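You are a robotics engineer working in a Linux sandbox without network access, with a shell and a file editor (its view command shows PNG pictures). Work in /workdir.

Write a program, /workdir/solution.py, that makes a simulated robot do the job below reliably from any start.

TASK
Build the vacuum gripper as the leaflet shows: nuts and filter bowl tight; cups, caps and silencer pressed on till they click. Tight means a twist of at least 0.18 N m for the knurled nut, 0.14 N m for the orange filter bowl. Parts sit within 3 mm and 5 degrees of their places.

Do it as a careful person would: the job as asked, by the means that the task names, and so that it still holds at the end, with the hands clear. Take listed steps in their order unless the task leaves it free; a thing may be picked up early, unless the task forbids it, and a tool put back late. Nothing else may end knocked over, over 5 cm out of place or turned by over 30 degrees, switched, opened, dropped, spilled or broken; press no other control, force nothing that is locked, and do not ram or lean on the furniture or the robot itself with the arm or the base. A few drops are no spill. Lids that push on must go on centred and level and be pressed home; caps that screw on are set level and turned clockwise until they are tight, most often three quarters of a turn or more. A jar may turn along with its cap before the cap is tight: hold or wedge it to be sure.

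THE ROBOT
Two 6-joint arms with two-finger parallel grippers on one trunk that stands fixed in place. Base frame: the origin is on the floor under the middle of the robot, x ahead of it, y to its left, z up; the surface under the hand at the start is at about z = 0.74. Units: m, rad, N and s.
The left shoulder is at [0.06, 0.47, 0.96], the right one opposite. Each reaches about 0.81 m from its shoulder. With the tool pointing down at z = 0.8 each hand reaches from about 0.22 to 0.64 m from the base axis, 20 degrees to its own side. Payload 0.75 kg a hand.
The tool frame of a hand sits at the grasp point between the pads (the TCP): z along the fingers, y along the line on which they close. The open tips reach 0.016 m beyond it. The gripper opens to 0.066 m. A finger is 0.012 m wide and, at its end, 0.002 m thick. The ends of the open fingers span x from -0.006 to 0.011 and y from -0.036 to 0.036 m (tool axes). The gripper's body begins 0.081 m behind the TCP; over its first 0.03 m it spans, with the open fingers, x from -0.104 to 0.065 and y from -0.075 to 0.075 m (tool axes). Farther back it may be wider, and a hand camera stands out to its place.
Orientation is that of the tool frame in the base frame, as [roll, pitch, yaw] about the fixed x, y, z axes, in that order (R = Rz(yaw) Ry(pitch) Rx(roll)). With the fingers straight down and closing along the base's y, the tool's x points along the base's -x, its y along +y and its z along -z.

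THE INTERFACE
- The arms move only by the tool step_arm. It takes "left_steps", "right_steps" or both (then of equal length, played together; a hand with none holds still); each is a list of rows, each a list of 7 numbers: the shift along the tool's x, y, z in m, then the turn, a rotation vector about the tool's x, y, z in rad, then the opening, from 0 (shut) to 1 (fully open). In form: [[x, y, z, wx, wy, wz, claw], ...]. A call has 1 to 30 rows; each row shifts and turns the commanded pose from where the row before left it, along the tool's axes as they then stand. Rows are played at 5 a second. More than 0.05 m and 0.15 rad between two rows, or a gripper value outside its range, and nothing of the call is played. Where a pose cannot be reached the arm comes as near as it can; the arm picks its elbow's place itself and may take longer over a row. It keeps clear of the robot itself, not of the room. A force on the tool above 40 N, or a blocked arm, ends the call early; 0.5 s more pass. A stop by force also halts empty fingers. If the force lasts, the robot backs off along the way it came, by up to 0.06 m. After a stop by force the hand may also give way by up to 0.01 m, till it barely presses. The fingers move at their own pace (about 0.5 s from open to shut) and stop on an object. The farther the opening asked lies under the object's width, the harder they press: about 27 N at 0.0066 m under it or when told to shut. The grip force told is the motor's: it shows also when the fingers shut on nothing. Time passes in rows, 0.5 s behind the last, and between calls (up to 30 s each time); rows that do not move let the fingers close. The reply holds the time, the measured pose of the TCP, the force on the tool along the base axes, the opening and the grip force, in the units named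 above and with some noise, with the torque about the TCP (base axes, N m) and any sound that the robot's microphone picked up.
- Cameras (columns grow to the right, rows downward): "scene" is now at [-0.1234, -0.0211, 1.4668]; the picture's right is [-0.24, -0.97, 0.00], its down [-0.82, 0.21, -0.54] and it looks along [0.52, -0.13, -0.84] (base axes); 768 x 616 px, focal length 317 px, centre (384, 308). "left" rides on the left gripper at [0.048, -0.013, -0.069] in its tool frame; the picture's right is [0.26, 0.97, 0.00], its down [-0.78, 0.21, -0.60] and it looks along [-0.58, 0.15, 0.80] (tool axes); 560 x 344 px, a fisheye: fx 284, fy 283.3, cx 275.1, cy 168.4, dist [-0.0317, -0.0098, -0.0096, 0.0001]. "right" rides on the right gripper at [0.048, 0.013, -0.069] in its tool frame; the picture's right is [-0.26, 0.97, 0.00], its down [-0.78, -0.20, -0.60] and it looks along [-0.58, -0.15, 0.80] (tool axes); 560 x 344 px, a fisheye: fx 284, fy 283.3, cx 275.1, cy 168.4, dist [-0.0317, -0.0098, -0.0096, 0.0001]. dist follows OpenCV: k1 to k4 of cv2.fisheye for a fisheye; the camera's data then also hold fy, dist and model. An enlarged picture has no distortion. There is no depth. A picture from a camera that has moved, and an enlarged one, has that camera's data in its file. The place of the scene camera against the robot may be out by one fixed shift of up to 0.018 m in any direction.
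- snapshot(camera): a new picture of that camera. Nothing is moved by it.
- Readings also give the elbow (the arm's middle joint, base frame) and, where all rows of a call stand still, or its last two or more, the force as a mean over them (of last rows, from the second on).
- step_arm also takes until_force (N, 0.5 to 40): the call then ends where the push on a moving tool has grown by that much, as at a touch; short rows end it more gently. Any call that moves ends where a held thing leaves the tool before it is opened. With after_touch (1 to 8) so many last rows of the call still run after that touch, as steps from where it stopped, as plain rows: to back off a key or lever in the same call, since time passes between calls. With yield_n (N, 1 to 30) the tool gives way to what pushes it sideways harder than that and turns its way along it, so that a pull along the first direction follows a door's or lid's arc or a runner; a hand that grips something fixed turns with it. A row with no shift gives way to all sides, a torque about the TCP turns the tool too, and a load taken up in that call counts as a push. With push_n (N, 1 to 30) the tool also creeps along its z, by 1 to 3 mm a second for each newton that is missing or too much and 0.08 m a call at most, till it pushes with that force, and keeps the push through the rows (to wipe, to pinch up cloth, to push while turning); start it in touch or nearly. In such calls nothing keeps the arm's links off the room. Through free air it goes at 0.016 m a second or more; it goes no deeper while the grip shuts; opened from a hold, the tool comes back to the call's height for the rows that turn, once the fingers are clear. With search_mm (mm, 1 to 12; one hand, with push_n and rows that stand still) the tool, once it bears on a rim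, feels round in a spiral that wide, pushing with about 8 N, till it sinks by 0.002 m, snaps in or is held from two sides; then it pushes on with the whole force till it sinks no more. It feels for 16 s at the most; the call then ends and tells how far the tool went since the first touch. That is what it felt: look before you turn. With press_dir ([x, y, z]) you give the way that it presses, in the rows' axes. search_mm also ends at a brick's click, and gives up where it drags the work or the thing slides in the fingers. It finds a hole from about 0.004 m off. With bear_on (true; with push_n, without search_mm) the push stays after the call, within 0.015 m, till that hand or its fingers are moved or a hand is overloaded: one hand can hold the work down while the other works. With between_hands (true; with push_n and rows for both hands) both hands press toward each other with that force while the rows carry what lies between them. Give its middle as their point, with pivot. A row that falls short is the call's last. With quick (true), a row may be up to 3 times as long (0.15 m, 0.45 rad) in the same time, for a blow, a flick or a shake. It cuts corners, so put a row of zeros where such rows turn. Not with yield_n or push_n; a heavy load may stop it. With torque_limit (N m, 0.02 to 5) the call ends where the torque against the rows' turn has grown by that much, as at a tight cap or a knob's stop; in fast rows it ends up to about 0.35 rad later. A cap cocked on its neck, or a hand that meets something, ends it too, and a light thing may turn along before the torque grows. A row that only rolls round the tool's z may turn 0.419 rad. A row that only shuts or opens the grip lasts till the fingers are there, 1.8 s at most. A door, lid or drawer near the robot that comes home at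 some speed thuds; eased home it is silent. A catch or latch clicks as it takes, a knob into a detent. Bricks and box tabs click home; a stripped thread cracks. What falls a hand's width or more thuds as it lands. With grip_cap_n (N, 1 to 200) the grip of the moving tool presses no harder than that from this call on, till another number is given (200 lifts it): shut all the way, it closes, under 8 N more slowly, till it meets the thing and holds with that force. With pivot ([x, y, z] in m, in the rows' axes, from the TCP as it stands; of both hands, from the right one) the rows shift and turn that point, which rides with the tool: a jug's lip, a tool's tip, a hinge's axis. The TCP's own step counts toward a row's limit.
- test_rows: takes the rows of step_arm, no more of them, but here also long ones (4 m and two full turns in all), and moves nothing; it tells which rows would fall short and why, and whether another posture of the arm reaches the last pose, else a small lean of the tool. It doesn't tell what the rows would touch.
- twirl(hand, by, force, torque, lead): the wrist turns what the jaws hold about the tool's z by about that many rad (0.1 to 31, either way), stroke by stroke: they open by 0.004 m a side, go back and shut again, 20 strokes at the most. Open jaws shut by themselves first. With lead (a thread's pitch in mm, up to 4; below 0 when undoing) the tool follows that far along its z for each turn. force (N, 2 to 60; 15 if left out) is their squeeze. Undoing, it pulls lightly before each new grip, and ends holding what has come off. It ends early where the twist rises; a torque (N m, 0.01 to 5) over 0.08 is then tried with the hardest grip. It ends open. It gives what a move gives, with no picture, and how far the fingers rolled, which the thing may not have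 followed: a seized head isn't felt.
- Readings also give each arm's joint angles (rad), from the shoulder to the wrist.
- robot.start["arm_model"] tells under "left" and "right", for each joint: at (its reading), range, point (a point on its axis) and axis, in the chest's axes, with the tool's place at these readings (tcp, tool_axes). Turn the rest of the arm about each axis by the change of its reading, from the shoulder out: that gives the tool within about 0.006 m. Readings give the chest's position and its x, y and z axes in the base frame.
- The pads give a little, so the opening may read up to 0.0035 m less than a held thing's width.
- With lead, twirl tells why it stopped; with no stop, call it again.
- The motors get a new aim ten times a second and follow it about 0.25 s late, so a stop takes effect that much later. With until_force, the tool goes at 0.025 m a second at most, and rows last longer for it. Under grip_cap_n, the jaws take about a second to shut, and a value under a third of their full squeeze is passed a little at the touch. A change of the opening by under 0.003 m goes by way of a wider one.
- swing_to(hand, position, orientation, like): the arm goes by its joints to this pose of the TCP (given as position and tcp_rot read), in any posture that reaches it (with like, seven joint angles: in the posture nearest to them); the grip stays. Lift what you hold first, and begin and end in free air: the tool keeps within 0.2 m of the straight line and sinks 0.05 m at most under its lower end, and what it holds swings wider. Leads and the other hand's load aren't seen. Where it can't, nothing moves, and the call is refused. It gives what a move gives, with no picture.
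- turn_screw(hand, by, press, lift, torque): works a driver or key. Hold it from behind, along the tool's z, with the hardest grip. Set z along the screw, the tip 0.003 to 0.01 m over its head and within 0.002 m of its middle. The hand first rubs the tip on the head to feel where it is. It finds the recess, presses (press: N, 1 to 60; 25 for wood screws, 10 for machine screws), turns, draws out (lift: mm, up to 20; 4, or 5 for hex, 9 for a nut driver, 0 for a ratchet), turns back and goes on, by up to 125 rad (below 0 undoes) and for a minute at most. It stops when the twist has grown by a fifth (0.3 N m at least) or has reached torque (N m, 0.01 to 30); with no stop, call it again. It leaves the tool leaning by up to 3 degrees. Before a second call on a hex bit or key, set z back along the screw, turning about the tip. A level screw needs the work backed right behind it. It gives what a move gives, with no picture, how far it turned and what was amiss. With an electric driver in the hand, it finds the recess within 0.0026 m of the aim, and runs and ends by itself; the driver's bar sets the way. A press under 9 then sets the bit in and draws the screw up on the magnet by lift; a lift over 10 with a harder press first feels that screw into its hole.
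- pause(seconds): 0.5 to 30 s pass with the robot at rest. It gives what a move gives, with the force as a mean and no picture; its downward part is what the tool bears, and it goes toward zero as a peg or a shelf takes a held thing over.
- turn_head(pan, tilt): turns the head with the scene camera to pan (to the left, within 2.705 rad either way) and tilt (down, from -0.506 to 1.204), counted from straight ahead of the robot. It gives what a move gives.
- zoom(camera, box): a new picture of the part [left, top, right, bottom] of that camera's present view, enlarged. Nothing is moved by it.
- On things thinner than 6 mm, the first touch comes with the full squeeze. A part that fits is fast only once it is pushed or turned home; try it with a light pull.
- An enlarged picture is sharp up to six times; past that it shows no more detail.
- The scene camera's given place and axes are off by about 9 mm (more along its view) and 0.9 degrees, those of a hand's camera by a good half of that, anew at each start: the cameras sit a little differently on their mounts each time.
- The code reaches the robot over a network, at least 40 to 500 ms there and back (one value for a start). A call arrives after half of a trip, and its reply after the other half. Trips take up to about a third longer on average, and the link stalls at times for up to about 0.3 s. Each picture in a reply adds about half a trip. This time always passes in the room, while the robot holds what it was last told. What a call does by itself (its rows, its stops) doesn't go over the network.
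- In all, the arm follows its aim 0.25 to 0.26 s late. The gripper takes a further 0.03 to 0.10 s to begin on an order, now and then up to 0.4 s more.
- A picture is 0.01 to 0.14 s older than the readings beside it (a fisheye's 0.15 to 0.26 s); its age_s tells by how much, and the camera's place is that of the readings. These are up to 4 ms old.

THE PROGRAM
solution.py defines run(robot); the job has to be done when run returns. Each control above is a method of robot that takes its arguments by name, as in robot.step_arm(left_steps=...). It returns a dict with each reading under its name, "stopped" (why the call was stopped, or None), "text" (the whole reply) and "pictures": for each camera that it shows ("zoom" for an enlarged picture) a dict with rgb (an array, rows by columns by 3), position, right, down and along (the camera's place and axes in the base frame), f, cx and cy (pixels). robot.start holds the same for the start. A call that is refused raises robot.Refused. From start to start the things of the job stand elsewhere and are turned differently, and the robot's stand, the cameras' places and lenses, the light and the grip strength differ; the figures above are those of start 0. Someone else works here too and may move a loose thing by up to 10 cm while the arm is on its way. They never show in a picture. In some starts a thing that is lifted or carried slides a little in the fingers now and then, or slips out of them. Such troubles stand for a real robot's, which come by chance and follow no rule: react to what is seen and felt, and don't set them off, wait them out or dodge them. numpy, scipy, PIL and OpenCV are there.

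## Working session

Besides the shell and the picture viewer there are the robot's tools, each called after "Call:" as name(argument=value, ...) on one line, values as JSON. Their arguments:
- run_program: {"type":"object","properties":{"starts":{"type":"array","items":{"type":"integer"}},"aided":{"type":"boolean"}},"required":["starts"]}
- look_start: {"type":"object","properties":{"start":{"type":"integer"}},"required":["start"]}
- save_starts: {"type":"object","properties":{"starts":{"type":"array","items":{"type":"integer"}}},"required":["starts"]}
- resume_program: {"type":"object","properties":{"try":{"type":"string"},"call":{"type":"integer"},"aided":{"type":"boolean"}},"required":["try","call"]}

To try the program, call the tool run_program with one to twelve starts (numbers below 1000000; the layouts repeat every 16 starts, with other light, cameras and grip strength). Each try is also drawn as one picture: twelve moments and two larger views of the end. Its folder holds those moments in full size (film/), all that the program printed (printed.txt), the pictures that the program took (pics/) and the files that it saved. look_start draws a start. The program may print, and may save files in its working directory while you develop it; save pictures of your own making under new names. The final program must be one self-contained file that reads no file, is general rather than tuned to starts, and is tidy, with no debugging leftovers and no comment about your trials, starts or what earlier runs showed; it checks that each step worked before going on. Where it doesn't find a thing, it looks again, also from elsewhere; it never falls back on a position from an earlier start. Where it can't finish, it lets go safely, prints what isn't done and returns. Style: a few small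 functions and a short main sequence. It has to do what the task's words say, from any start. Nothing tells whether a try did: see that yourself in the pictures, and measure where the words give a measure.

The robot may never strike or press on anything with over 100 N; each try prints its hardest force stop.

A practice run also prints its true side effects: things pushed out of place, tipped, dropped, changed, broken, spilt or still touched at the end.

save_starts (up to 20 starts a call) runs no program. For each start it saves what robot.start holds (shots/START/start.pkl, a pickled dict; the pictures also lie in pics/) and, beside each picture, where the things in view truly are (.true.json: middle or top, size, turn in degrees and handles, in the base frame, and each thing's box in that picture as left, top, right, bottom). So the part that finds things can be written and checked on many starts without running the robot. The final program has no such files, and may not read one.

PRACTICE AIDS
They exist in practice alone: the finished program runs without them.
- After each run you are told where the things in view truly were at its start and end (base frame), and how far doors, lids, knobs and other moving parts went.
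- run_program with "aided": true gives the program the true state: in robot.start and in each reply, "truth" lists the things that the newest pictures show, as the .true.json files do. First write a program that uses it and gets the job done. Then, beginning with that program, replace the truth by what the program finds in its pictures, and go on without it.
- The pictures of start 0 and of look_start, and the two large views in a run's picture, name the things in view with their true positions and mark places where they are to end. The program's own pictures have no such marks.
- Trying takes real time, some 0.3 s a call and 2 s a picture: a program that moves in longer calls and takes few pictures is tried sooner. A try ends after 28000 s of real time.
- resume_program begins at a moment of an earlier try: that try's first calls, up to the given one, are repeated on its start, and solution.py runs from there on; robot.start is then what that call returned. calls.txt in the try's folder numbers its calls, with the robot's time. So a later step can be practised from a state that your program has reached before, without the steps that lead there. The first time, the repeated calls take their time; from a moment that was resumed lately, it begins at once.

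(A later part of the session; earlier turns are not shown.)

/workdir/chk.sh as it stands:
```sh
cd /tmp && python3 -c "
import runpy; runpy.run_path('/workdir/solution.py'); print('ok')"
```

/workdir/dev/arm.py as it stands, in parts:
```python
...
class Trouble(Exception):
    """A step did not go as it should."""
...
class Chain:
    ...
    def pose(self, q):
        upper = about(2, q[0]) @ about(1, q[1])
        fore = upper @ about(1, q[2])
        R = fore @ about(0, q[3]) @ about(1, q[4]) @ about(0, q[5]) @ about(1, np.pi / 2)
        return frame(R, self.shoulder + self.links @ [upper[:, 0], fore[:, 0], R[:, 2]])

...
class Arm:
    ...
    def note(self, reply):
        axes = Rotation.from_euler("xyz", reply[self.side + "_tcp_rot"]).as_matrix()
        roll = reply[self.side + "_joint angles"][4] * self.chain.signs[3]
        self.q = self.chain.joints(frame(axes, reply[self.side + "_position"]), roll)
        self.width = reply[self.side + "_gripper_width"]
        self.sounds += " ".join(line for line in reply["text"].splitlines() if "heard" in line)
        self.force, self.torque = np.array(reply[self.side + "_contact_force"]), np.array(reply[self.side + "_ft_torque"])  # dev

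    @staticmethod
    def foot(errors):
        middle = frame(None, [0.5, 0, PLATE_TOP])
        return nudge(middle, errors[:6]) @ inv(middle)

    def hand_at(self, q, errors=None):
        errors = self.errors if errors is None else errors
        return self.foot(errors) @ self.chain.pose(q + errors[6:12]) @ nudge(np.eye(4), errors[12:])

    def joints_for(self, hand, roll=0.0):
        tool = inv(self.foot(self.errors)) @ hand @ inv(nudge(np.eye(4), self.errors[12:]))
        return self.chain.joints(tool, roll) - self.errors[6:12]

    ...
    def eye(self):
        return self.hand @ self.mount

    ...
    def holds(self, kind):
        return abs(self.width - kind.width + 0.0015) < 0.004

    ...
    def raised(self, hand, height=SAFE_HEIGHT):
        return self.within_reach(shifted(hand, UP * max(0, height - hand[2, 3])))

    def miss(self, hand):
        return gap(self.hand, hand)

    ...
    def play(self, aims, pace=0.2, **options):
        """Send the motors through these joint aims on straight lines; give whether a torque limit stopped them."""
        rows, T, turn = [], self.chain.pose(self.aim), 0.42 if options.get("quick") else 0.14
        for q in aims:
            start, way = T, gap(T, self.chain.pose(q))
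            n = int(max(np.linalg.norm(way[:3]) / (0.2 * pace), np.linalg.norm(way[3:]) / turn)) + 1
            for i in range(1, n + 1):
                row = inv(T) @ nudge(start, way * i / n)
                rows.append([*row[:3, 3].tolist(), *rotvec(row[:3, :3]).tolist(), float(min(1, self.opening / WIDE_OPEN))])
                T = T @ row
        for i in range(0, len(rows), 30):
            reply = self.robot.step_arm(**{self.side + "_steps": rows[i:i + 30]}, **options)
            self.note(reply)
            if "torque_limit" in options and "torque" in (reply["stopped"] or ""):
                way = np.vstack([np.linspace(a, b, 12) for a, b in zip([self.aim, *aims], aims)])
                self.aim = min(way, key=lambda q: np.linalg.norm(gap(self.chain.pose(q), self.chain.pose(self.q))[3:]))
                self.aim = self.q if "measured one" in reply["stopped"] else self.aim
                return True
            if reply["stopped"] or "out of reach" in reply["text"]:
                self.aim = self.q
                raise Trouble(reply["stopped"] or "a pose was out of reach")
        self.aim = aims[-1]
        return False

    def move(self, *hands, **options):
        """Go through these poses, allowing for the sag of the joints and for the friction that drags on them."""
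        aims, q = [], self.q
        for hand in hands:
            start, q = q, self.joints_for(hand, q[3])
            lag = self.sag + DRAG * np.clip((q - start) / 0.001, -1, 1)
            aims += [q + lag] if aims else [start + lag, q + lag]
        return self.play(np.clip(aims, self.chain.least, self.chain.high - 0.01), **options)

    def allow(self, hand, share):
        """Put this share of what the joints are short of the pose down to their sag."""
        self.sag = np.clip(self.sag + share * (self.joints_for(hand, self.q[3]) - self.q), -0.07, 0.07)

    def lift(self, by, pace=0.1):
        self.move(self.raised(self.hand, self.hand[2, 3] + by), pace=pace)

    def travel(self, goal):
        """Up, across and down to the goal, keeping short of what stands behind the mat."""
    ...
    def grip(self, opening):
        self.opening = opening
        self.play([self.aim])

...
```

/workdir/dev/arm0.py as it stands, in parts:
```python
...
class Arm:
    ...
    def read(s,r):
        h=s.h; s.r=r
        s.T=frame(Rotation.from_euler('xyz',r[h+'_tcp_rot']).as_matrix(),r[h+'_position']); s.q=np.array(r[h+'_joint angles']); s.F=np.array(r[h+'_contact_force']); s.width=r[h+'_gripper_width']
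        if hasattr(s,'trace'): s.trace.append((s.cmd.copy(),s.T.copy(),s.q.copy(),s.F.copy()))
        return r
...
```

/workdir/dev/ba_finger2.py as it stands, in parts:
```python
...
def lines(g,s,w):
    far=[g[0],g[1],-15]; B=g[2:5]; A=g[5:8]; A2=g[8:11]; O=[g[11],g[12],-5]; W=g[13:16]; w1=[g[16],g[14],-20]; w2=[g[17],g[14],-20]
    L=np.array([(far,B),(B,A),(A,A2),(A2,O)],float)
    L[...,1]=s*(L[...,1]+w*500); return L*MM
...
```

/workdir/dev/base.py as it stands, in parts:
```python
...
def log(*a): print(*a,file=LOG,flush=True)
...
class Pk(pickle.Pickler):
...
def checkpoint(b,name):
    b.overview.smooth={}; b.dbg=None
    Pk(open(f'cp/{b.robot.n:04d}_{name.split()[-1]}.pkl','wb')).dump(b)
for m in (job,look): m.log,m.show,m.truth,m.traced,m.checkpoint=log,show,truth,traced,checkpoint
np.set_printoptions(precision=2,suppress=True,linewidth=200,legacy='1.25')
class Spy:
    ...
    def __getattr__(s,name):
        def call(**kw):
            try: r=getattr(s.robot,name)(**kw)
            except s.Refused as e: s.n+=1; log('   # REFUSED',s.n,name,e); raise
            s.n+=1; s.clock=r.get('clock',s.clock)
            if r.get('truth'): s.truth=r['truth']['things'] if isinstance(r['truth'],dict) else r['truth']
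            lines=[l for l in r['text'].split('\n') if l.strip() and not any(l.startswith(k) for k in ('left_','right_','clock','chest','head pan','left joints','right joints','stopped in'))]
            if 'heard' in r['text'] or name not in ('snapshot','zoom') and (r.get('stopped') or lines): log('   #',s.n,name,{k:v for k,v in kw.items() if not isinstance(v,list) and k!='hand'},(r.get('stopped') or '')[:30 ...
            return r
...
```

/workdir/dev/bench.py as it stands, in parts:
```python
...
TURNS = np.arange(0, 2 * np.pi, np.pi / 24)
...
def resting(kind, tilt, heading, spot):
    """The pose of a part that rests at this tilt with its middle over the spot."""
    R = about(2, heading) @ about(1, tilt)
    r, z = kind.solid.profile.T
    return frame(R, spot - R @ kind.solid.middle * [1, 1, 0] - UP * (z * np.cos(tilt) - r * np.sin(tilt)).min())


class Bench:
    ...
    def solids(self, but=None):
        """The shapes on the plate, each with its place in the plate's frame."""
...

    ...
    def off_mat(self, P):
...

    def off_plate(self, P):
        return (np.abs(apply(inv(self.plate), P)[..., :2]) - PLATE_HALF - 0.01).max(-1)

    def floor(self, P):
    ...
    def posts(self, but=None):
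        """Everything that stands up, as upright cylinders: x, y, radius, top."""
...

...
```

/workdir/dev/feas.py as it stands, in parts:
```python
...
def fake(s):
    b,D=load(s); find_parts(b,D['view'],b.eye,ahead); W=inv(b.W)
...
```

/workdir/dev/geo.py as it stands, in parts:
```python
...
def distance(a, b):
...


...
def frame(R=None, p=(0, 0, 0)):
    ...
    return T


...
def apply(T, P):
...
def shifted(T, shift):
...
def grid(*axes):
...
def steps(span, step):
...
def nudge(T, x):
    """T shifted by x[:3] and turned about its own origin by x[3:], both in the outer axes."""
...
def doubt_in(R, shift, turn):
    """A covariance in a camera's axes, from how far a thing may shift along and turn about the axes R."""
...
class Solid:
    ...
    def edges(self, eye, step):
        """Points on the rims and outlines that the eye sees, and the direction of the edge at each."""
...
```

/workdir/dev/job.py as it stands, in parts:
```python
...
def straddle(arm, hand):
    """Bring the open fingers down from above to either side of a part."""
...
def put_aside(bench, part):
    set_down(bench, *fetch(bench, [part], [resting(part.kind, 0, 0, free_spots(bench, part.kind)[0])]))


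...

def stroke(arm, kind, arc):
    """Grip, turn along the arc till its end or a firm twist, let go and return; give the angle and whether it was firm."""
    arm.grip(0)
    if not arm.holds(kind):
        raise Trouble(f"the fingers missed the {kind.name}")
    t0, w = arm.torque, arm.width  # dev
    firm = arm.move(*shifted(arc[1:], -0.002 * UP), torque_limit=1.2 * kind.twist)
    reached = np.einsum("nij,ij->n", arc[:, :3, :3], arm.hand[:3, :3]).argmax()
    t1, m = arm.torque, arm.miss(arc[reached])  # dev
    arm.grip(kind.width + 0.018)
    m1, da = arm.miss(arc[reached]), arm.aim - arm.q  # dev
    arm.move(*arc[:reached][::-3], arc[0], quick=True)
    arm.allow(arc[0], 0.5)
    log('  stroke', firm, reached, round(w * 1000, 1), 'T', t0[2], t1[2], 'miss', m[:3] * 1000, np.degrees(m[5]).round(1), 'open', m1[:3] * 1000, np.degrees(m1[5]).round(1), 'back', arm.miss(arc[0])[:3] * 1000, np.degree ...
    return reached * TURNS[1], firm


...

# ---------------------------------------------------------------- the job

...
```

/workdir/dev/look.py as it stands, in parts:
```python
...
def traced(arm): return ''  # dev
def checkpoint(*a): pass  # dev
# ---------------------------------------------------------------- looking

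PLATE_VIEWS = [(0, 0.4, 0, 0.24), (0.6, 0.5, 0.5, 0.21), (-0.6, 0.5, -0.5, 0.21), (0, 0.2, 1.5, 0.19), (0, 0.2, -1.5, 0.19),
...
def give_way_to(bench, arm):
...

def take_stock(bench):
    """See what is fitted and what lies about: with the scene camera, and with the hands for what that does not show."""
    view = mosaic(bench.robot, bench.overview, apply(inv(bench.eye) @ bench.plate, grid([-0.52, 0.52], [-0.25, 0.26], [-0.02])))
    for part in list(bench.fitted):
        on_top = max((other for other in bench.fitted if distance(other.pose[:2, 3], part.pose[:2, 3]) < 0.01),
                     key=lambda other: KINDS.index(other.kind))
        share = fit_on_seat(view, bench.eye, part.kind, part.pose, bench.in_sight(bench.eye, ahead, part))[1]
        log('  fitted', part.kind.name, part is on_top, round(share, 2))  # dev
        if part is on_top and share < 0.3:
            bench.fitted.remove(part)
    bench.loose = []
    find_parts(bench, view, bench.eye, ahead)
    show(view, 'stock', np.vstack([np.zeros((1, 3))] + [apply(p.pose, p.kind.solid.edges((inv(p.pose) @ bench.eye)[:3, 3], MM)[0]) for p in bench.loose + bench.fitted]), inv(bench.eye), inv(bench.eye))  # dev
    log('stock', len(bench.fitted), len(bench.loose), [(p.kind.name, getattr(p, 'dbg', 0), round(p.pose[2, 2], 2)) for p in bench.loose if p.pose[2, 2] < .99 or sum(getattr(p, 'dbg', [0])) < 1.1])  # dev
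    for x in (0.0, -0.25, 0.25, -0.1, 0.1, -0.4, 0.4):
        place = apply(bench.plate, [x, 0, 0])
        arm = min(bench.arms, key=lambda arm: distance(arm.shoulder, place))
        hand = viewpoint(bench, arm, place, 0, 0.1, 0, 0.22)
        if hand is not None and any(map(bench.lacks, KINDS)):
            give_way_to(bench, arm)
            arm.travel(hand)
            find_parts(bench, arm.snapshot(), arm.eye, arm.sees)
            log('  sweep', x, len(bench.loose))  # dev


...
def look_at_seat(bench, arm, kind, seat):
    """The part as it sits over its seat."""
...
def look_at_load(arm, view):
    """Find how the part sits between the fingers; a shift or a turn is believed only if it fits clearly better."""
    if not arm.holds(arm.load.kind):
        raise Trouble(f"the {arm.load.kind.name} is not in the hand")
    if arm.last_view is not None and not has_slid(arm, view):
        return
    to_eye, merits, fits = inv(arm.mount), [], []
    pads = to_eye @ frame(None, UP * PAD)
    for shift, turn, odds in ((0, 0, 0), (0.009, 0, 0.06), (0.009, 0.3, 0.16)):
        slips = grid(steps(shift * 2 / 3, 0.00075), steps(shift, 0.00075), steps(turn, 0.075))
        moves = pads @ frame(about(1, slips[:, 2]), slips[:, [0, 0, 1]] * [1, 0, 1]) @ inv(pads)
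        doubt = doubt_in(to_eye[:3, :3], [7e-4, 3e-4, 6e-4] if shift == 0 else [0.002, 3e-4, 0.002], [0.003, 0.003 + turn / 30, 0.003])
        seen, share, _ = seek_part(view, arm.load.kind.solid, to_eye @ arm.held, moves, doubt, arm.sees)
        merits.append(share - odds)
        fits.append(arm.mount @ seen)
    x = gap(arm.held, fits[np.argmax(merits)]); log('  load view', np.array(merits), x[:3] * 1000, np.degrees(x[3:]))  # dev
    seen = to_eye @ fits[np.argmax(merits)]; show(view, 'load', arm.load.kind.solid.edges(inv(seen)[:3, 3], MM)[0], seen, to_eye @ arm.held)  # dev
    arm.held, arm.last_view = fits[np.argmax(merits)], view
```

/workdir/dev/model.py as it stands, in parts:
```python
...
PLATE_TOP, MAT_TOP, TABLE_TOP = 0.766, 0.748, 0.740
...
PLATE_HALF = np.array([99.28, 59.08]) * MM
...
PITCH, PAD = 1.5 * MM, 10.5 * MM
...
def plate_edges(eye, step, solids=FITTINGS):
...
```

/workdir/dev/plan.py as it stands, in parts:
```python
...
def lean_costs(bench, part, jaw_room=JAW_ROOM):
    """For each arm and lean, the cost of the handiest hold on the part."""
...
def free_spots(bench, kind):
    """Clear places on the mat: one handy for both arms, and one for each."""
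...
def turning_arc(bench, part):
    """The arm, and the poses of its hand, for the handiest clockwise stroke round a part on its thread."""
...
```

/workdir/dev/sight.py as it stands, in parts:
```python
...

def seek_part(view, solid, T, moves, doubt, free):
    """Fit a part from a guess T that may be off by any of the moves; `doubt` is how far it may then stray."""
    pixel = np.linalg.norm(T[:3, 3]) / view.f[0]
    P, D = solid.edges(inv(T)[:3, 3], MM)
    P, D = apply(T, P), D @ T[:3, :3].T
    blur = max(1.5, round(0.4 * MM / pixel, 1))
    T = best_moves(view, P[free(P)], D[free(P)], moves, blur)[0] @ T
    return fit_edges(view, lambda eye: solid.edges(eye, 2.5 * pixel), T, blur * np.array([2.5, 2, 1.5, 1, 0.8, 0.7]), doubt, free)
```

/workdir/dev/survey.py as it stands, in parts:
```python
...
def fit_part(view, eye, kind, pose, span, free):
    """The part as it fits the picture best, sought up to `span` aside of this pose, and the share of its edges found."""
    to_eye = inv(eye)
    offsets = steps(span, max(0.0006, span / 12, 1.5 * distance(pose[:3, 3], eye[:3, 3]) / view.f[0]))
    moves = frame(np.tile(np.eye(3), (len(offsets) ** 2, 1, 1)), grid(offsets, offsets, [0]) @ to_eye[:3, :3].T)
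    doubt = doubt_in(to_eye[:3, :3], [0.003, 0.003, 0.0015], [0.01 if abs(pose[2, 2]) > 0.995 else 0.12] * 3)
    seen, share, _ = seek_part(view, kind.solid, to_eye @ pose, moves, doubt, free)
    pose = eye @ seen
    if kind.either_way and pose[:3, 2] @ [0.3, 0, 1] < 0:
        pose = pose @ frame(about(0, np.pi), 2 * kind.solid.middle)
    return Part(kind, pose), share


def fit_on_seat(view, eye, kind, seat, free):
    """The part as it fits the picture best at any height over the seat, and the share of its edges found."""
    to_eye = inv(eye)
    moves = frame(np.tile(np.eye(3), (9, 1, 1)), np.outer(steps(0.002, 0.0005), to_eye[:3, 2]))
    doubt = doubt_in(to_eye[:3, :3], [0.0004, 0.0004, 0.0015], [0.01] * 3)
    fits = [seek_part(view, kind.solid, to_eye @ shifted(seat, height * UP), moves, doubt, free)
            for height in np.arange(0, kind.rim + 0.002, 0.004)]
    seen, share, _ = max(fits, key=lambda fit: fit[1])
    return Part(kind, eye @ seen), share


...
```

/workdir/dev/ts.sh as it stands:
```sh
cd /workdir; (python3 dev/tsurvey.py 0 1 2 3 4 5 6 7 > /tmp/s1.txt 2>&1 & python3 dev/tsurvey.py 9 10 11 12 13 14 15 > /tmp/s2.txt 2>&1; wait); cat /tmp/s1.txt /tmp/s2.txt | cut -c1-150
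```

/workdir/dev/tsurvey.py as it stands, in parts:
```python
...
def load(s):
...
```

View /tmp/a.png

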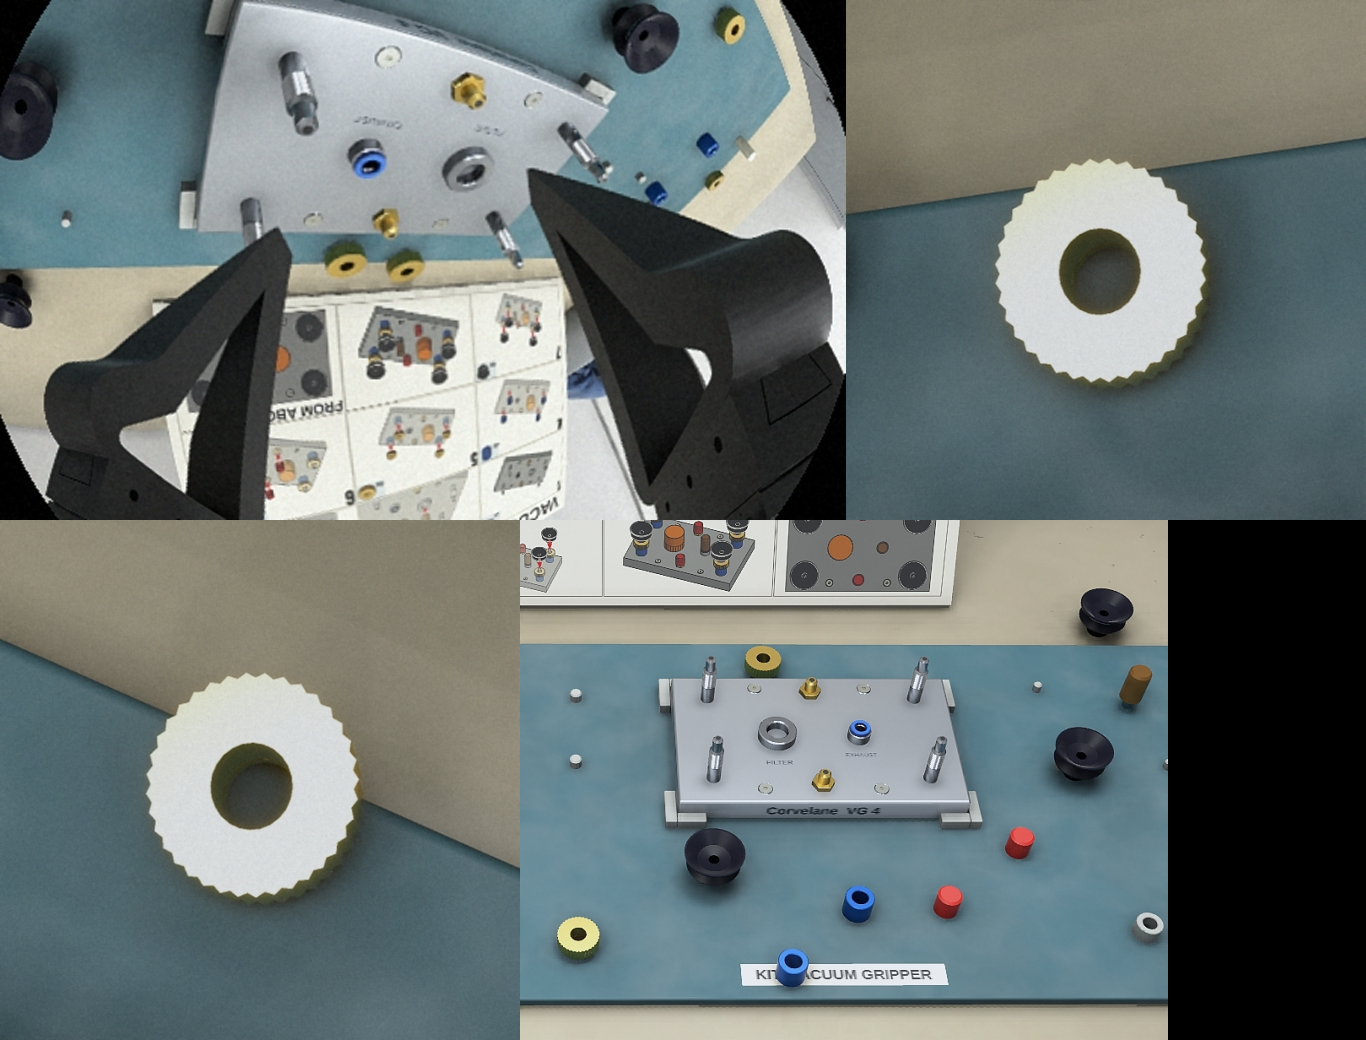

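```bash
cd /workdir; grep -v "stops so far: [0-9], the hardest at 4[0-9] N$" runs/022_start3/log.txt | awk '/^371 744/{f=1} f' | grep -v '^ *File\|^ *~\|^ *return\|^ *raise\|^arm.T\|^$' | cut -c1-220 | head -32; grep "seat view" runs/022_start5/log.txt | tail -4; grep -A3 "^390\|nut right -\|nut left" runs/022_start5/log.txt | cut -c1-200 | head; ls runs/022_start3/film
```

```text
371 744 screw filter bowl right 14 lean 0.5
  plate view 0.78 [ 0.41  0.58 -0.22] [-0.08  0.13  0.08]
  seat view 0.74 [-0.04 -0.26  0.35] | true foot [-26.    -1.97   0.5 ] err [-1.75  1.88  0.05] tilt 0 yaw -49.0
  straddle (0.2 1.7 2.4) (2.6 2.4 -2.8 9.6 3) (-1.6 -1.2 -5.3 6.9 -4) (-0.9 -1.9 -4.0 1.6 3) (1.0 1.1 5.8 -2.4 5)
  stroke True 6 33.7 T -0.19 -0.21 miss [1.69 2.87 4.27] -3.4 open [1.89 3.08 4.36] -3.7 back [ -5.71  -2.1  -10.74] -0.5 [ 0.52 -0.73  2.15 -2.15 -4.81  5.64]
TROUBLE 388 stopped in row 9 (right hand): the held thing left the tool; the commanded pose is now the measured one 0.002 * UP), torque_limit=1.2 * kind.twist)
  fitted filter cartridge False 0.0
  fitted filter bowl True 0.33
stock 2 15 []
398 795 screw filter bowl right 12 lean 0.4
  plate view 0.74 [ 0.3   0.27 -0.05] [-0.09  0.19  0.02]
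  seat view 0.69 [-0.24 -0.24  0.34] | true foot [-26.    -1.97   0.5 ] err [-1.79  1.72  0.04] tilt 0 yaw -53.0
  straddle (3.0 -1.9 1.3) (1.2 0.2 2.8) (1.4 0.5 -7.6 9.2 2) (0.7 0.4 -2.2 2.2 3) (-1.0 -1.7 -0.6 -0.0 -1)
TROUBLE 411 stopped in row 8 (right hand): the force on the tool passed its limit at 40 N (the readings are from after the stop); the commanded pose is now the measured one dir/dev/arm.py", line 183, in move
  fitted filter cartridge False 0.0
  fitted filter bowl True 0.3
stock 2 15 []
422 837 screw filter bowl right 12 lean 0.4
  plate view 0.76 [0.07 0.06 0.1 ] [-0.18  0.1  -0.05]
  seat view 0.69 [-0.1  -0.21  0.25] | true foot [-26.    -1.97   0.5 ] err [-1.82  1.88 -0.05] tilt 0 yaw -53.0
  straddle (1.8 1.9 4.7) (0.5 0.9 2.3) (-0.3 -0.4 -11.5 9.7 4) (-0.2 -0.6 -4.0 2.7 3) (-0.0 0.4 0.5 -1.3 3)
  stroke False 11 32.6 T -0.03 0.36 miss [ 1.09 -0.19  0.72] -1.7 open [ 1.1  -0.    0.82] -1.5 back [-1.26  0.43 -1.32] -0.1 
  stroke False 11 33.0 T 0.01 0.33 miss [ 1.41 -0.2   0.41] -1.6 open [ 1.62 -0.01  0.5 ] -1.4 back [-0.23  1.04 -1.04] 0.4 
  stroke False 11 32.6 T 0.09 0.32 miss [-1.08 -0.42  0.42] -1.5 open [-0.97 -0.23  0.51] -1.4 back [-0.82  0.35 -0.05] 0.1 
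  stroke False 11 32.6 T 0.0 0.29 miss [-0.49 -0.61  0.93] -1.6 open [-0.38 -0.42  0.92] -1.5 back [-1.01 -1.04  0.45] -0.1 
  stroke False 11 32.6 T 0.01 0.34 miss [ 1.23 -0.4   1.2 ] -1.6 open [ 1.33 -0.1   1.2 ] -1.5 back [-0.62  0.14 -0.74] 0.1 
  stroke False 11 32.6 T -0.09 0.33 miss [ 0.22 -0.42  0.01] -1.4 open [ 0.34 -0.32  0.01] -1.4 back [-0.72  0.35 -0.74] 0.1 
  stroke False 11 32.6 T -0.14 0.32 miss [ 1.   -0.3   1.02] -1.6 open [ 1.21 -0.1   1.02] -1.5 back [ 0.38  0.76 -0.26] 0.2 
  stroke False 11 32.6 T 0.01 0.3 miss [ 0.9  -0.6   1.62] -1.6 open [ 1.01 -0.3   1.61] -1.5 back [-0.23  0.85  0.55] 0.1 
  stroke False 11 32.6 T -0.17 0.2 miss [ 0.55 -0.82  0.9 ] -1.3 open [ 0.13 -1.53  1.43] -1.1 back [ 0.58 -0.74 -0.04] 0.0 
TROUBLE 471 stopped in row 8 (right hand): the force on the tool passed its limit at 40 N (the readings are from after the stop); the commanded pose is now the measured one dir/dev/arm.py", line 183, in move
  seat view 0.99 [ 0.14 -0.   -0.96] | true foot [ 74.17 -36.78   0.  ] err [ 0.83 -1.06 -0.96] tilt 0 yaw -173.0
  seat view 0.86 [0.05 0.11 8.71] | true foot [74.13 39.22 25.  ] err [ 0.75 -1.18 -0.29] tilt 0 yaw -165.0
  seat view 0.89 [ 0.21 -0.22  9.53] | true foot [74.13 39.22 25.  ] err [ 1.1  -1.01  0.53] tilt 0 yaw -165.0
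  seat view 0.82 [-0.04 -0.41  0.35] | true foot [74.13 39.22 16.  ] err [ 1.3  -1.28  0.35] tilt 0 yaw 175.0
394 716 nut right -0.2 final [-221.02 -191.94] [75. 38.] 1.8
  part view 0.82 [ 0.22  0.85 -0.17] [-0. -0.  1.] [0. 0. 1.] | true foot [-220.74 -191.95  -18.  ] err [-1.12  0.23 -0.03] tilt 0 yaw -175.0
  straddle (0.1 0.7 2.3) (-0.4 -0.1 -10.3 9.7 3) (-0.1 0.6 -2.2 2.7 4) (-0.4 -0.3 -1.2 0.5 3) (-0.1 0.4 2.2 -0.6 4)
  width 0.0254 held [ 1.44 -0.24  9.49]
00_0s.png
01_33s.png
02_74s.png
03_102s.png
04_159s.png
05_226s.png
06_320s.png
07_459s.png
08_636s.png
09_744s.png
10_871s.png
11_970s.png
```

View /workdir/runs/022_start3/film.png

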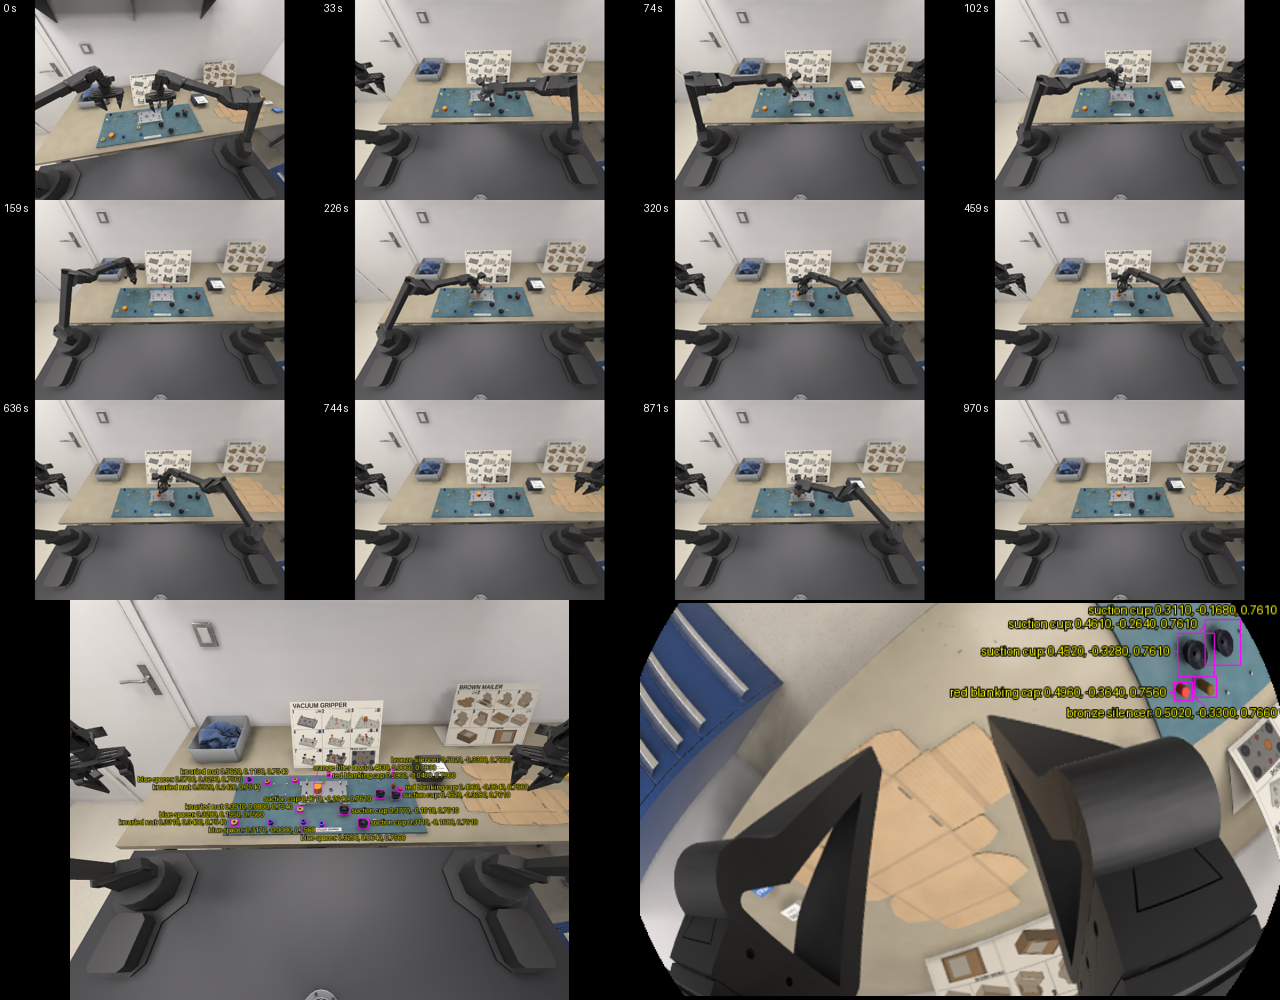

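```bash
cd /workdir/dev; python3 - <<'E'
import re
def sub(f,a,b):
    s=open(f).read(); assert s.count(a)==1,(f,a,s.count(a)); open(f,'w').write(s.replace(a,b))
def between(f,a,b,new):
    s=open(f).read(); i=s.index(a); j=s.index(b,i); open(f,'w').write(s[:i]+new+s[j:])
between('job.py','def stroke(','# ---------------------------------------------------------------- the job','''def stroke(arm, kind, arc, piece):
    """Grip, turn along the arc a piece at a time till it gets hard, let go and return.

    Gives the angle, and the twist that the part bore: by how much the wrist's torque fell as the fingers opened."""
    arm.grip(0)
    if not arm.holds(kind):
        raise Trouble(f"the fingers missed the {kind.name}")
    tr = f'{arm.width * 1000:.1f}'  # dev
    for start in range(1, len(arc), piece):
        done = arc[:start + piece]
        arm.move(*shifted(done[start:], -0.002 * UP))
        twist = arm.torque[2]
        m = arm.miss(done[-1]); tr += f' ({twist:.2f} {np.degrees(m[5]):.1f} xy{np.hypot(*m[:2]) * 1000:.1f} z{m[2] * 1000:.0f} F{np.hypot(*arm.force[:2]):.0f})'  # dev
        if twist > kind.twist + 0.08:
            break
    arm.grip(kind.width + 0.018)
    twist -= arm.torque[2]
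    tr += f' open {np.degrees(arm.miss(done[-1])[5]):.1f}'  # dev
    arm.move(*done[-2:0:-3], arc[0], quick=True)
    arm.allow(arc[0], 0.5)
    log('  stroke', len(done) - 1, 'twist', round(twist, 2), tr, 'back', (arm.miss(arc[0])[:3] * 1000).round(1))  # dev
    return (len(done) - 1) * TURNS[1], twist


def screw_tight(bench, part):
    """Turn the part clockwise till it bears its twist in two grips running, and see that it is then home."""
    checkpoint(bench, 'screw')  # dev
    kind, (arm, arc) = part.kind, turning_arc(bench, part)
    log(bench.robot.n, round(bench.robot.clock), 'screw', kind.name, arm.side, len(arc), 'lean', np.arccos(min(1, -arc[0][2, 2])).round(2))  # dev
    give_way_to(bench, arm)
    arm.opening, arm.sounds = kind.width + 0.018, ""
    arm.travel(arm.raised(arc[0], arc[0][2, 3] + 0.05))
    height = look_at_seat(bench, arm, kind, part.pose).pose[2, 3] - part.pose[2, 3]
    straddle(arm, shifted(arc[0], UP * np.clip(height - 0.002, 0, 0.006)))
    firm = 0
    while firm < (2 if height < 0.001 else 5) and height > -2.5 * PITCH:
        angle, twist = stroke(arm, kind, shifted(arc, UP * np.clip(height - 0.002, 0, 0.006)), 3 if height < 0.0025 else len(arc))
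        height, firm = height - PITCH * angle / (2 * np.pi), (firm + 1) * (twist > 1.15 * kind.twist)
    log('  height by count', round(height * 1000, 2))  # dev
    arm.lift(0.045)
    if look_at_seat(bench, arm, kind, part.pose).pose[2, 3] - part.pose[2, 3] > 0.002 or firm < 2:
        raise Trouble(f"the {kind.name} has not come tight")
    part.fast = True


''')
sub('job.py','[resting(part.kind, 0, 0, free_spots(bench, part.kind)[0])]','[resting(part.kind, 0, 0, spot) for spot in free_spots(bench, part.kind)]')
between('arm.py','            if "torque_limit" in options','            if reply["stopped"] or','')
sub('arm.py','on straight lines; give whether a torque limit stopped them."""','on straight lines."""')
sub('arm.py','''        self.aim = aims[-1]
        return False
''','''        self.aim = aims[-1]
''')
sub('arm.py','        return self.play(np.clip(aims','        self.play(np.clip(aims')
sub('arm.py','''        self.width = reply[self.side + "_gripper_width"]
''','''        self.width, self.torque = reply[self.side + "_gripper_width"], reply[self.side + "_ft_torque"]
''')
sub('arm.py','self.force, self.torque = np.array(reply[self.side + "_contact_force"]), np.array(reply[self.side + "_ft_torque"])  # dev','self.force = np.array(reply[self.side + "_contact_force"])  # dev')
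sub('arm.py','''    @staticmethod
    def foot(errors):
        middle = frame(None, [0.5, 0, PLATE_TOP])
        return nudge(middle, errors[:6]) @ inv(middle)
''','''    @staticmethod
    def foot(errors):
        return nudge(MIDDLE, errors[:6]) @ inv(MIDDLE)
''')
sub('arm.py','DRAG = ','MIDDLE = frame(None, [0.5, 0, PLATE_TOP])\nDRAG = ')
sub('bench.py','''        return (np.abs(apply(inv(self.plate), P)[..., :2]) - PLATE_HALF - 0.01).max(-1)
''','''        """How far each point is from the plate and from the blocks that hold its corners."""
        beyond = np.abs(apply(inv(self.plate), P)[..., :2]) - PLATE_HALF
        return beyond.max(-1) - np.where(beyond.min(-1) > -0.036, 0.01, 0.003)
''')
between('sight.py','def seek_part(','    blur = max','''def seek_shape(view, edges, T, moves, doubt, free):
    """Fit a shape from a guess T that may be off by any of the moves; `doubt` is how far it may then stray."""
    pixel = np.linalg.norm(T[:3, 3]) / view.f[0]
    P, D = edges(inv(T)[:3, 3], MM)
    P, D = apply(T, P), D @ T[:3, :3].T
''')
sub('sight.py','lambda eye: solid.edges(eye, 2.5 * pixel)','lambda eye: edges(eye, 2.5 * pixel)')
sub('sight.py','def seek_shape(','''def shifts_in(R, xs, ys, zs):
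    """All these shifts along the axes R, as moves."""
    shifts = grid(xs, ys, zs) @ R.T
    return frame(np.tile(np.eye(3), (len(shifts), 1, 1)), shifts)


def seek_shape(''')
sub('survey.py','''    moves = frame(np.tile(np.eye(3), (len(offsets) ** 2, 1, 1)), grid(offsets, offsets, [0]) @ to_eye[:3, :3].T)
''','''    moves = shifts_in(to_eye[:3, :3], offsets, offsets, [0])
''')
sub('survey.py','frame(np.tile(np.eye(3), (9, 1, 1)), np.outer(steps(0.002, 0.0005), to_eye[:3, 2]))','shifts_in(to_eye[:3, :3], [0], [0], steps(0.002, 0.0005))')
s=open('survey.py').read().replace('seek_part(view, kind.solid,','seek_shape(view, kind.solid.edges,'); open('survey.py','w').write(s)
sub('look.py','seek_part(view, arm.load.kind.solid,','seek_shape(view, arm.load.kind.solid.edges,')
sub('look.py','def take_stock(bench):','''def follow_plate(bench, view):
    """Keep the bench's frame on the plate, should the scene camera show that the mat has slid."""
    to_eye, offsets = inv(bench.eye), steps(0.012, 0.001)
    seen, share, _ = seek_shape(view, lambda eye, step: plate_edges(eye, step, bench.solids()), to_eye @ bench.plate,
                                shifts_in(to_eye[:3, :3], offsets, offsets, [0]),
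                                doubt_in(to_eye[:3, :3], [0.003, 0.003, 1e-4], [1e-3, 1e-3, 0.01]), ahead)
    slide = bench.plate @ inv(bench.eye @ seen)
    log('  plate slid', round(share, 2), gap(bench.plate, bench.eye @ seen) * 1000)  # dev
    if share > 0.4 and distance(apply(slide, bench.plate[:3, 3]), bench.plate[:3, 3]) > 0.001:
        bench.eye = slide @ bench.eye
        for arm in bench.arms:
            arm.errors[:6] = gap(MIDDLE, slide @ arm.foot(arm.errors) @ MIDDLE)


def take_stock(bench):''')
sub('look.py','''    for part in list(bench.fitted):
        on_top''','''    follow_plate(bench, view)
    keep(bench, view)  # dev
    for part in list(bench.fitted):
        on_top''')
sub('look.py','share < 0.3:\n            bench.fitted','share < 0.22:\n            bench.fitted')
sub('look.py','def checkpoint(*a): pass  # dev\n','def checkpoint(*a): pass  # dev\ndef keep(*a): pass  # dev\n')
sub('base.py','for m in (job,look): m.log,m.show,m.truth,m.traced,m.checkpoint=log,show,truth,traced,checkpoint','''def keep(b,view):
    v=copy.copy(view); v.smooth={}; v.rgb=np.uint8(np.clip(v.rgb,0,255)); b.overview.smooth={}; b.dbg=None
    Pk(open(f'cp/{b.robot.n:04d}_stock.pkl','wb')).dump((b,v))
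for m in (job,look): m.log,m.show,m.truth,m.traced,m.checkpoint,m.keep=log,show,truth,traced,checkpoint,keep''')
sub('base.py',"'stopped in'))]","'stopped in','stops so far'))]")
E
cat feas.py; cat ts.sh; cat tsurvey.py | head -20
```

```text
import sys,time; sys.path.insert(0,'/workdir/dev')
from tsurvey import *
import job
from job import *
class Rb: n=0; clock=0
def fake(s):
    b,D=load(s); find_parts(b,D['view'],b.eye,ahead); W=inv(b.W)
    for a in b.arms: a.errors[:3]=b.plate[:3,3]-TP[s][:3,3]
    b.robot=Rb(); return b
out=[]
def pick(b,a,p,lean): best_hold(b,a,p,lean); out.append(f'{p.kind.name[-4:]}:{a.side[0]}{lean:.1f}({b.last_cost:.0f})'); a.load=p; b.loose.remove(p); return True
def set_down(b,a,pose): a.load.pose=pose; b.loose.append(a.load); out.append('>')
def put_on(b,a,seat): a.load.pose=seat; b.fitted.append(a.load)
def screw_tight(b,p): a,arc=turning_arc(b,p); out.append(f'[{a.side[0]}{len(arc)} {np.arccos(-arc[0][2,2]):.1f}]'); p.fast=True
job.pick,job.set_down,job.put_on,job.screw_tight=pick,set_down,put_on,screw_tight
for s in map(int,sys.argv[1:]):
    b=fake(s); out.clear(); t0=time.time()
    try:
        out.append(str([sum(viewpoint(b,a,b.plate[:3,3],*w) is not None for w in PLATE_VIEWS) for a in b.arms]))
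        clear_the_way(b); out.append('||')
        for k in KINDS: fit_all(b,k)
    except Trouble as e: out.append('TROUBLE '+str(e))
    print(s,round(time.time()-t0),' '.join(out),flush=True)
cd /workdir; (python3 dev/tsurvey.py 0 1 2 3 4 5 6 7 > /tmp/s1.txt 2>&1 & python3 dev/tsurvey.py 9 10 11 12 13 14 15 > /tmp/s2.txt 2>&1; wait); cat /tmp/s1.txt /tmp/s2.txt | cut -c1-150
import sys,time; sys.path.insert(0,'/workdir/dev')
from du import *
from survey import *
import survey
NAMES={k.name.split()[-1]:k for k in KINDS}
TP=pickle.load(open('/workdir/dev/trueplates.pkl','rb'))
class Fake:
    def __init__(r,s): r.start=pickle.load(open(f'/workdir/shots/{s}/start.pkl','rb'))
def load(s):
    D=pickle.load(open(glob.glob(f'/workdir/runs/02[01]_start{s+16}/D.pkl')[0],'rb')); b=Bench(Fake(s)); b.plate,b.eye,b.overview=D['plate'],D['eye'],D['scene']
    for k in ('view','scene'): D[k].rgb=np.float32(D[k].rgb)
    b.clearance=map_clutter(b); b.W=b.plate@inv(TP[s]); return b,D
def report(b,view,truth,W,name):
    for merit,p in sorted(b.dbg,key=lambda m:(KINDS.index(m[1].kind),-m[0])):
        c=[t for t in truth if t['name'].split()[-1]==p.kind.name.split()[-1]]; txt='?'; e=np.zeros(3); t={'tilt':0}
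        if c:
            t=min(c,key=lambda t:np.linalg.norm(apply(W,t['centre'])-p.middle)); e=(p.middle-apply(W,t['centre']))*1000
            txt=f"err {e.round(0)} tilt {t['tilt']}" if np.linalg.norm(e)<20 else 'none'
        ok=p in b.loose; tilt=np.degrees(np.arccos(np.clip(p.pose[2,2],-1,1)))
        good=ok and txt!='none' and abs(tilt-t['tilt'])<6 and np.linalg.norm(e)<3
```

```bash
cd /workdir/dev; cat > tmove.py <<'E'
import sys; sys.argv,L=sys.argv[:1],sys.argv[1:]
from feas import *
import look; look.log=print
rng=np.random.default_rng(0)
for s in map(int,L):
    b=fake(s); follow_plate(b,load(s)[1]['view']); res=[]
    while len(res)<40:
        p=b.loose[rng.integers(len(b.loose))]; a=rng.uniform(0,7); old=p.pose
        spot=p.middle+rng.uniform(.03,.1)*np.array([np.cos(a),np.sin(a),0]); r=p.kind.solid.radius; posts=b.posts(p)
        if b.off_mat(spot)>-r or b.off_plate(spot)<r+.005 or (distance(posts[:,:2],spot[:2])-posts[:,2]).min()<r+.01: continue
        p.pose=resting(p.kind,0,0,np.r_[spot[:2],MAT_TOP]); c=lean_costs(b,p).min(); res.append(c)
        if c>TIGHT_SPOT: print('  ',s,p.kind.name,(apply(inv(b.plate),spot)[:2]*1000).round(),round(c,1),round(lean_costs(b,p,0.007).min(),1),'nearest',round((distance(posts[:,:2],spot[:2])-posts[:,2]-r).min()*1000))
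        p.pose=old
    print(s,'tight',np.mean(np.array(res)>20),'none',np.mean(np.isinf(res)),flush=True)
E
(python3 tmove.py 0 2 4 6 10 > /tmp/m1.txt 2>&1 & python3 tmove.py 1 3 5 7 12 > /tmp/m2.txt 2>&1; wait); cat /tmp/m1.txt /tmp/m2.txt; cd ..; sh chk.sh
```

```text
  plate slid 0.88 [ 0.07 -0.03 -0.    0.17 -0.03  0.52]
0 tight 0.0 none 0.0
  plate slid 0.83 [ 0.06 -0.02 -0.01  0.04  0.13 -0.01]
2 tight 0.0 none 0.0
  plate slid 0.87 [-0.02  0.05 -0.   -0.05 -0.04  0.34]
4 tight 0.0 none 0.0
  plate slid 0.85 [ 0.    0.   -0.    0.    0.07  0.35]
6 tight 0.0 none 0.0
  plate slid 0.86 [ 0.04  0.05 -0.    0.06  0.01  0.  ]
10 tight 0.0 none 0.0
  plate slid 0.85 [ 0.06 -0.02 -0.    0.   -0.01  0.35]
1 tight 0.0 none 0.0
  plate slid 0.81 [ 0.02  0.03  0.    0.08 -0.01  0.51]
3 tight 0.0 none 0.0
  plate slid 0.87 [-0.02 -0.02  0.   -0.02 -0.05  0.16]
5 tight 0.0 none 0.0
  plate slid 0.85 [ 0.06  0.06 -0.    0.01  0.02  0.04]
7 tight 0.0 none 0.0
  plate slid 0.85 [ 0.04 -0.01 -0.   -0.04  0.08  0.04]
12 tight 0.0 none 0.0
ok
```

```bash
cd /workdir/dev; python3 - <<'E'
import sys; sys.argv=sys.argv[:1]
from feas import *
b=fake(0)
n=[p for p in b.loose if p.kind is NUT and apply(inv(b.plate),p.middle)[1]>.09]; b.loose.remove(n[0]); p=n[1]
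for y in (.078,.082,.086,.09,.1):
    row=[]
    for x in (-.09,-.06,-.03,0,.03,.06,.09):
        p.pose=resting(NUT,0,0,apply(b.plate,[x,y,-.018])); row.append((round(lean_costs(b,p).min()),round(lean_costs(b,p,.007).min())) if np.isfinite(lean_costs(b,p).min()) else ('inf',lean_costs(b,p,.007).min().round()))
    print(y,row)
E
```

```text
0.078 [('inf', np.float64(inf)), ('inf', np.float64(inf)), ('inf', np.float64(inf)), (2, 2), ('inf', np.float64(24.0)), (1, 2), (1, 25)]Traceback (most recent call last):
  File "<stdin>", line 8, in <module>
OverflowError: cannot convert float infinity to integer
```

```bash
cd /workdir/dev; cat > tback.py <<'E'
import sys; sys.argv=sys.argv[:1]
from feas import *
b=fake(0)
n=[p for p in b.loose if p.kind is NUT and apply(inv(b.plate),p.middle)[1]>.09]; b.loose.remove(n[0]); p=n[1]
for y in (.078,.082,.086,.09,.1):
    row=[]
    for x in (-.09,-.06,-.03,0,.03,.06,.09):
        p.pose=resting(NUT,0,0,apply(b.plate,[x,y,-.018])); row.append(f'{lean_costs(b,p).min():4.0f}/{lean_costs(b,p,.007).min():<4.0f}')
    print(y,*row)
E
python3 tback.py
```

```text
0.078  inf/inf   inf/inf   inf/inf     2/2     inf/24      1/2       1/25  
0.082   24/inf    24/24    inf/inf     2/2       2/2       1/1       1/1   
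0.086   23/23     23/23     24/2       2/2       2/2       1/1       1/1   
0.09    3/23      3/3       2/2       2/2       2/2       1/1       1/1   
0.1    3/3       3/3       2/2       2/2       2/2       2/2       1/1   
```

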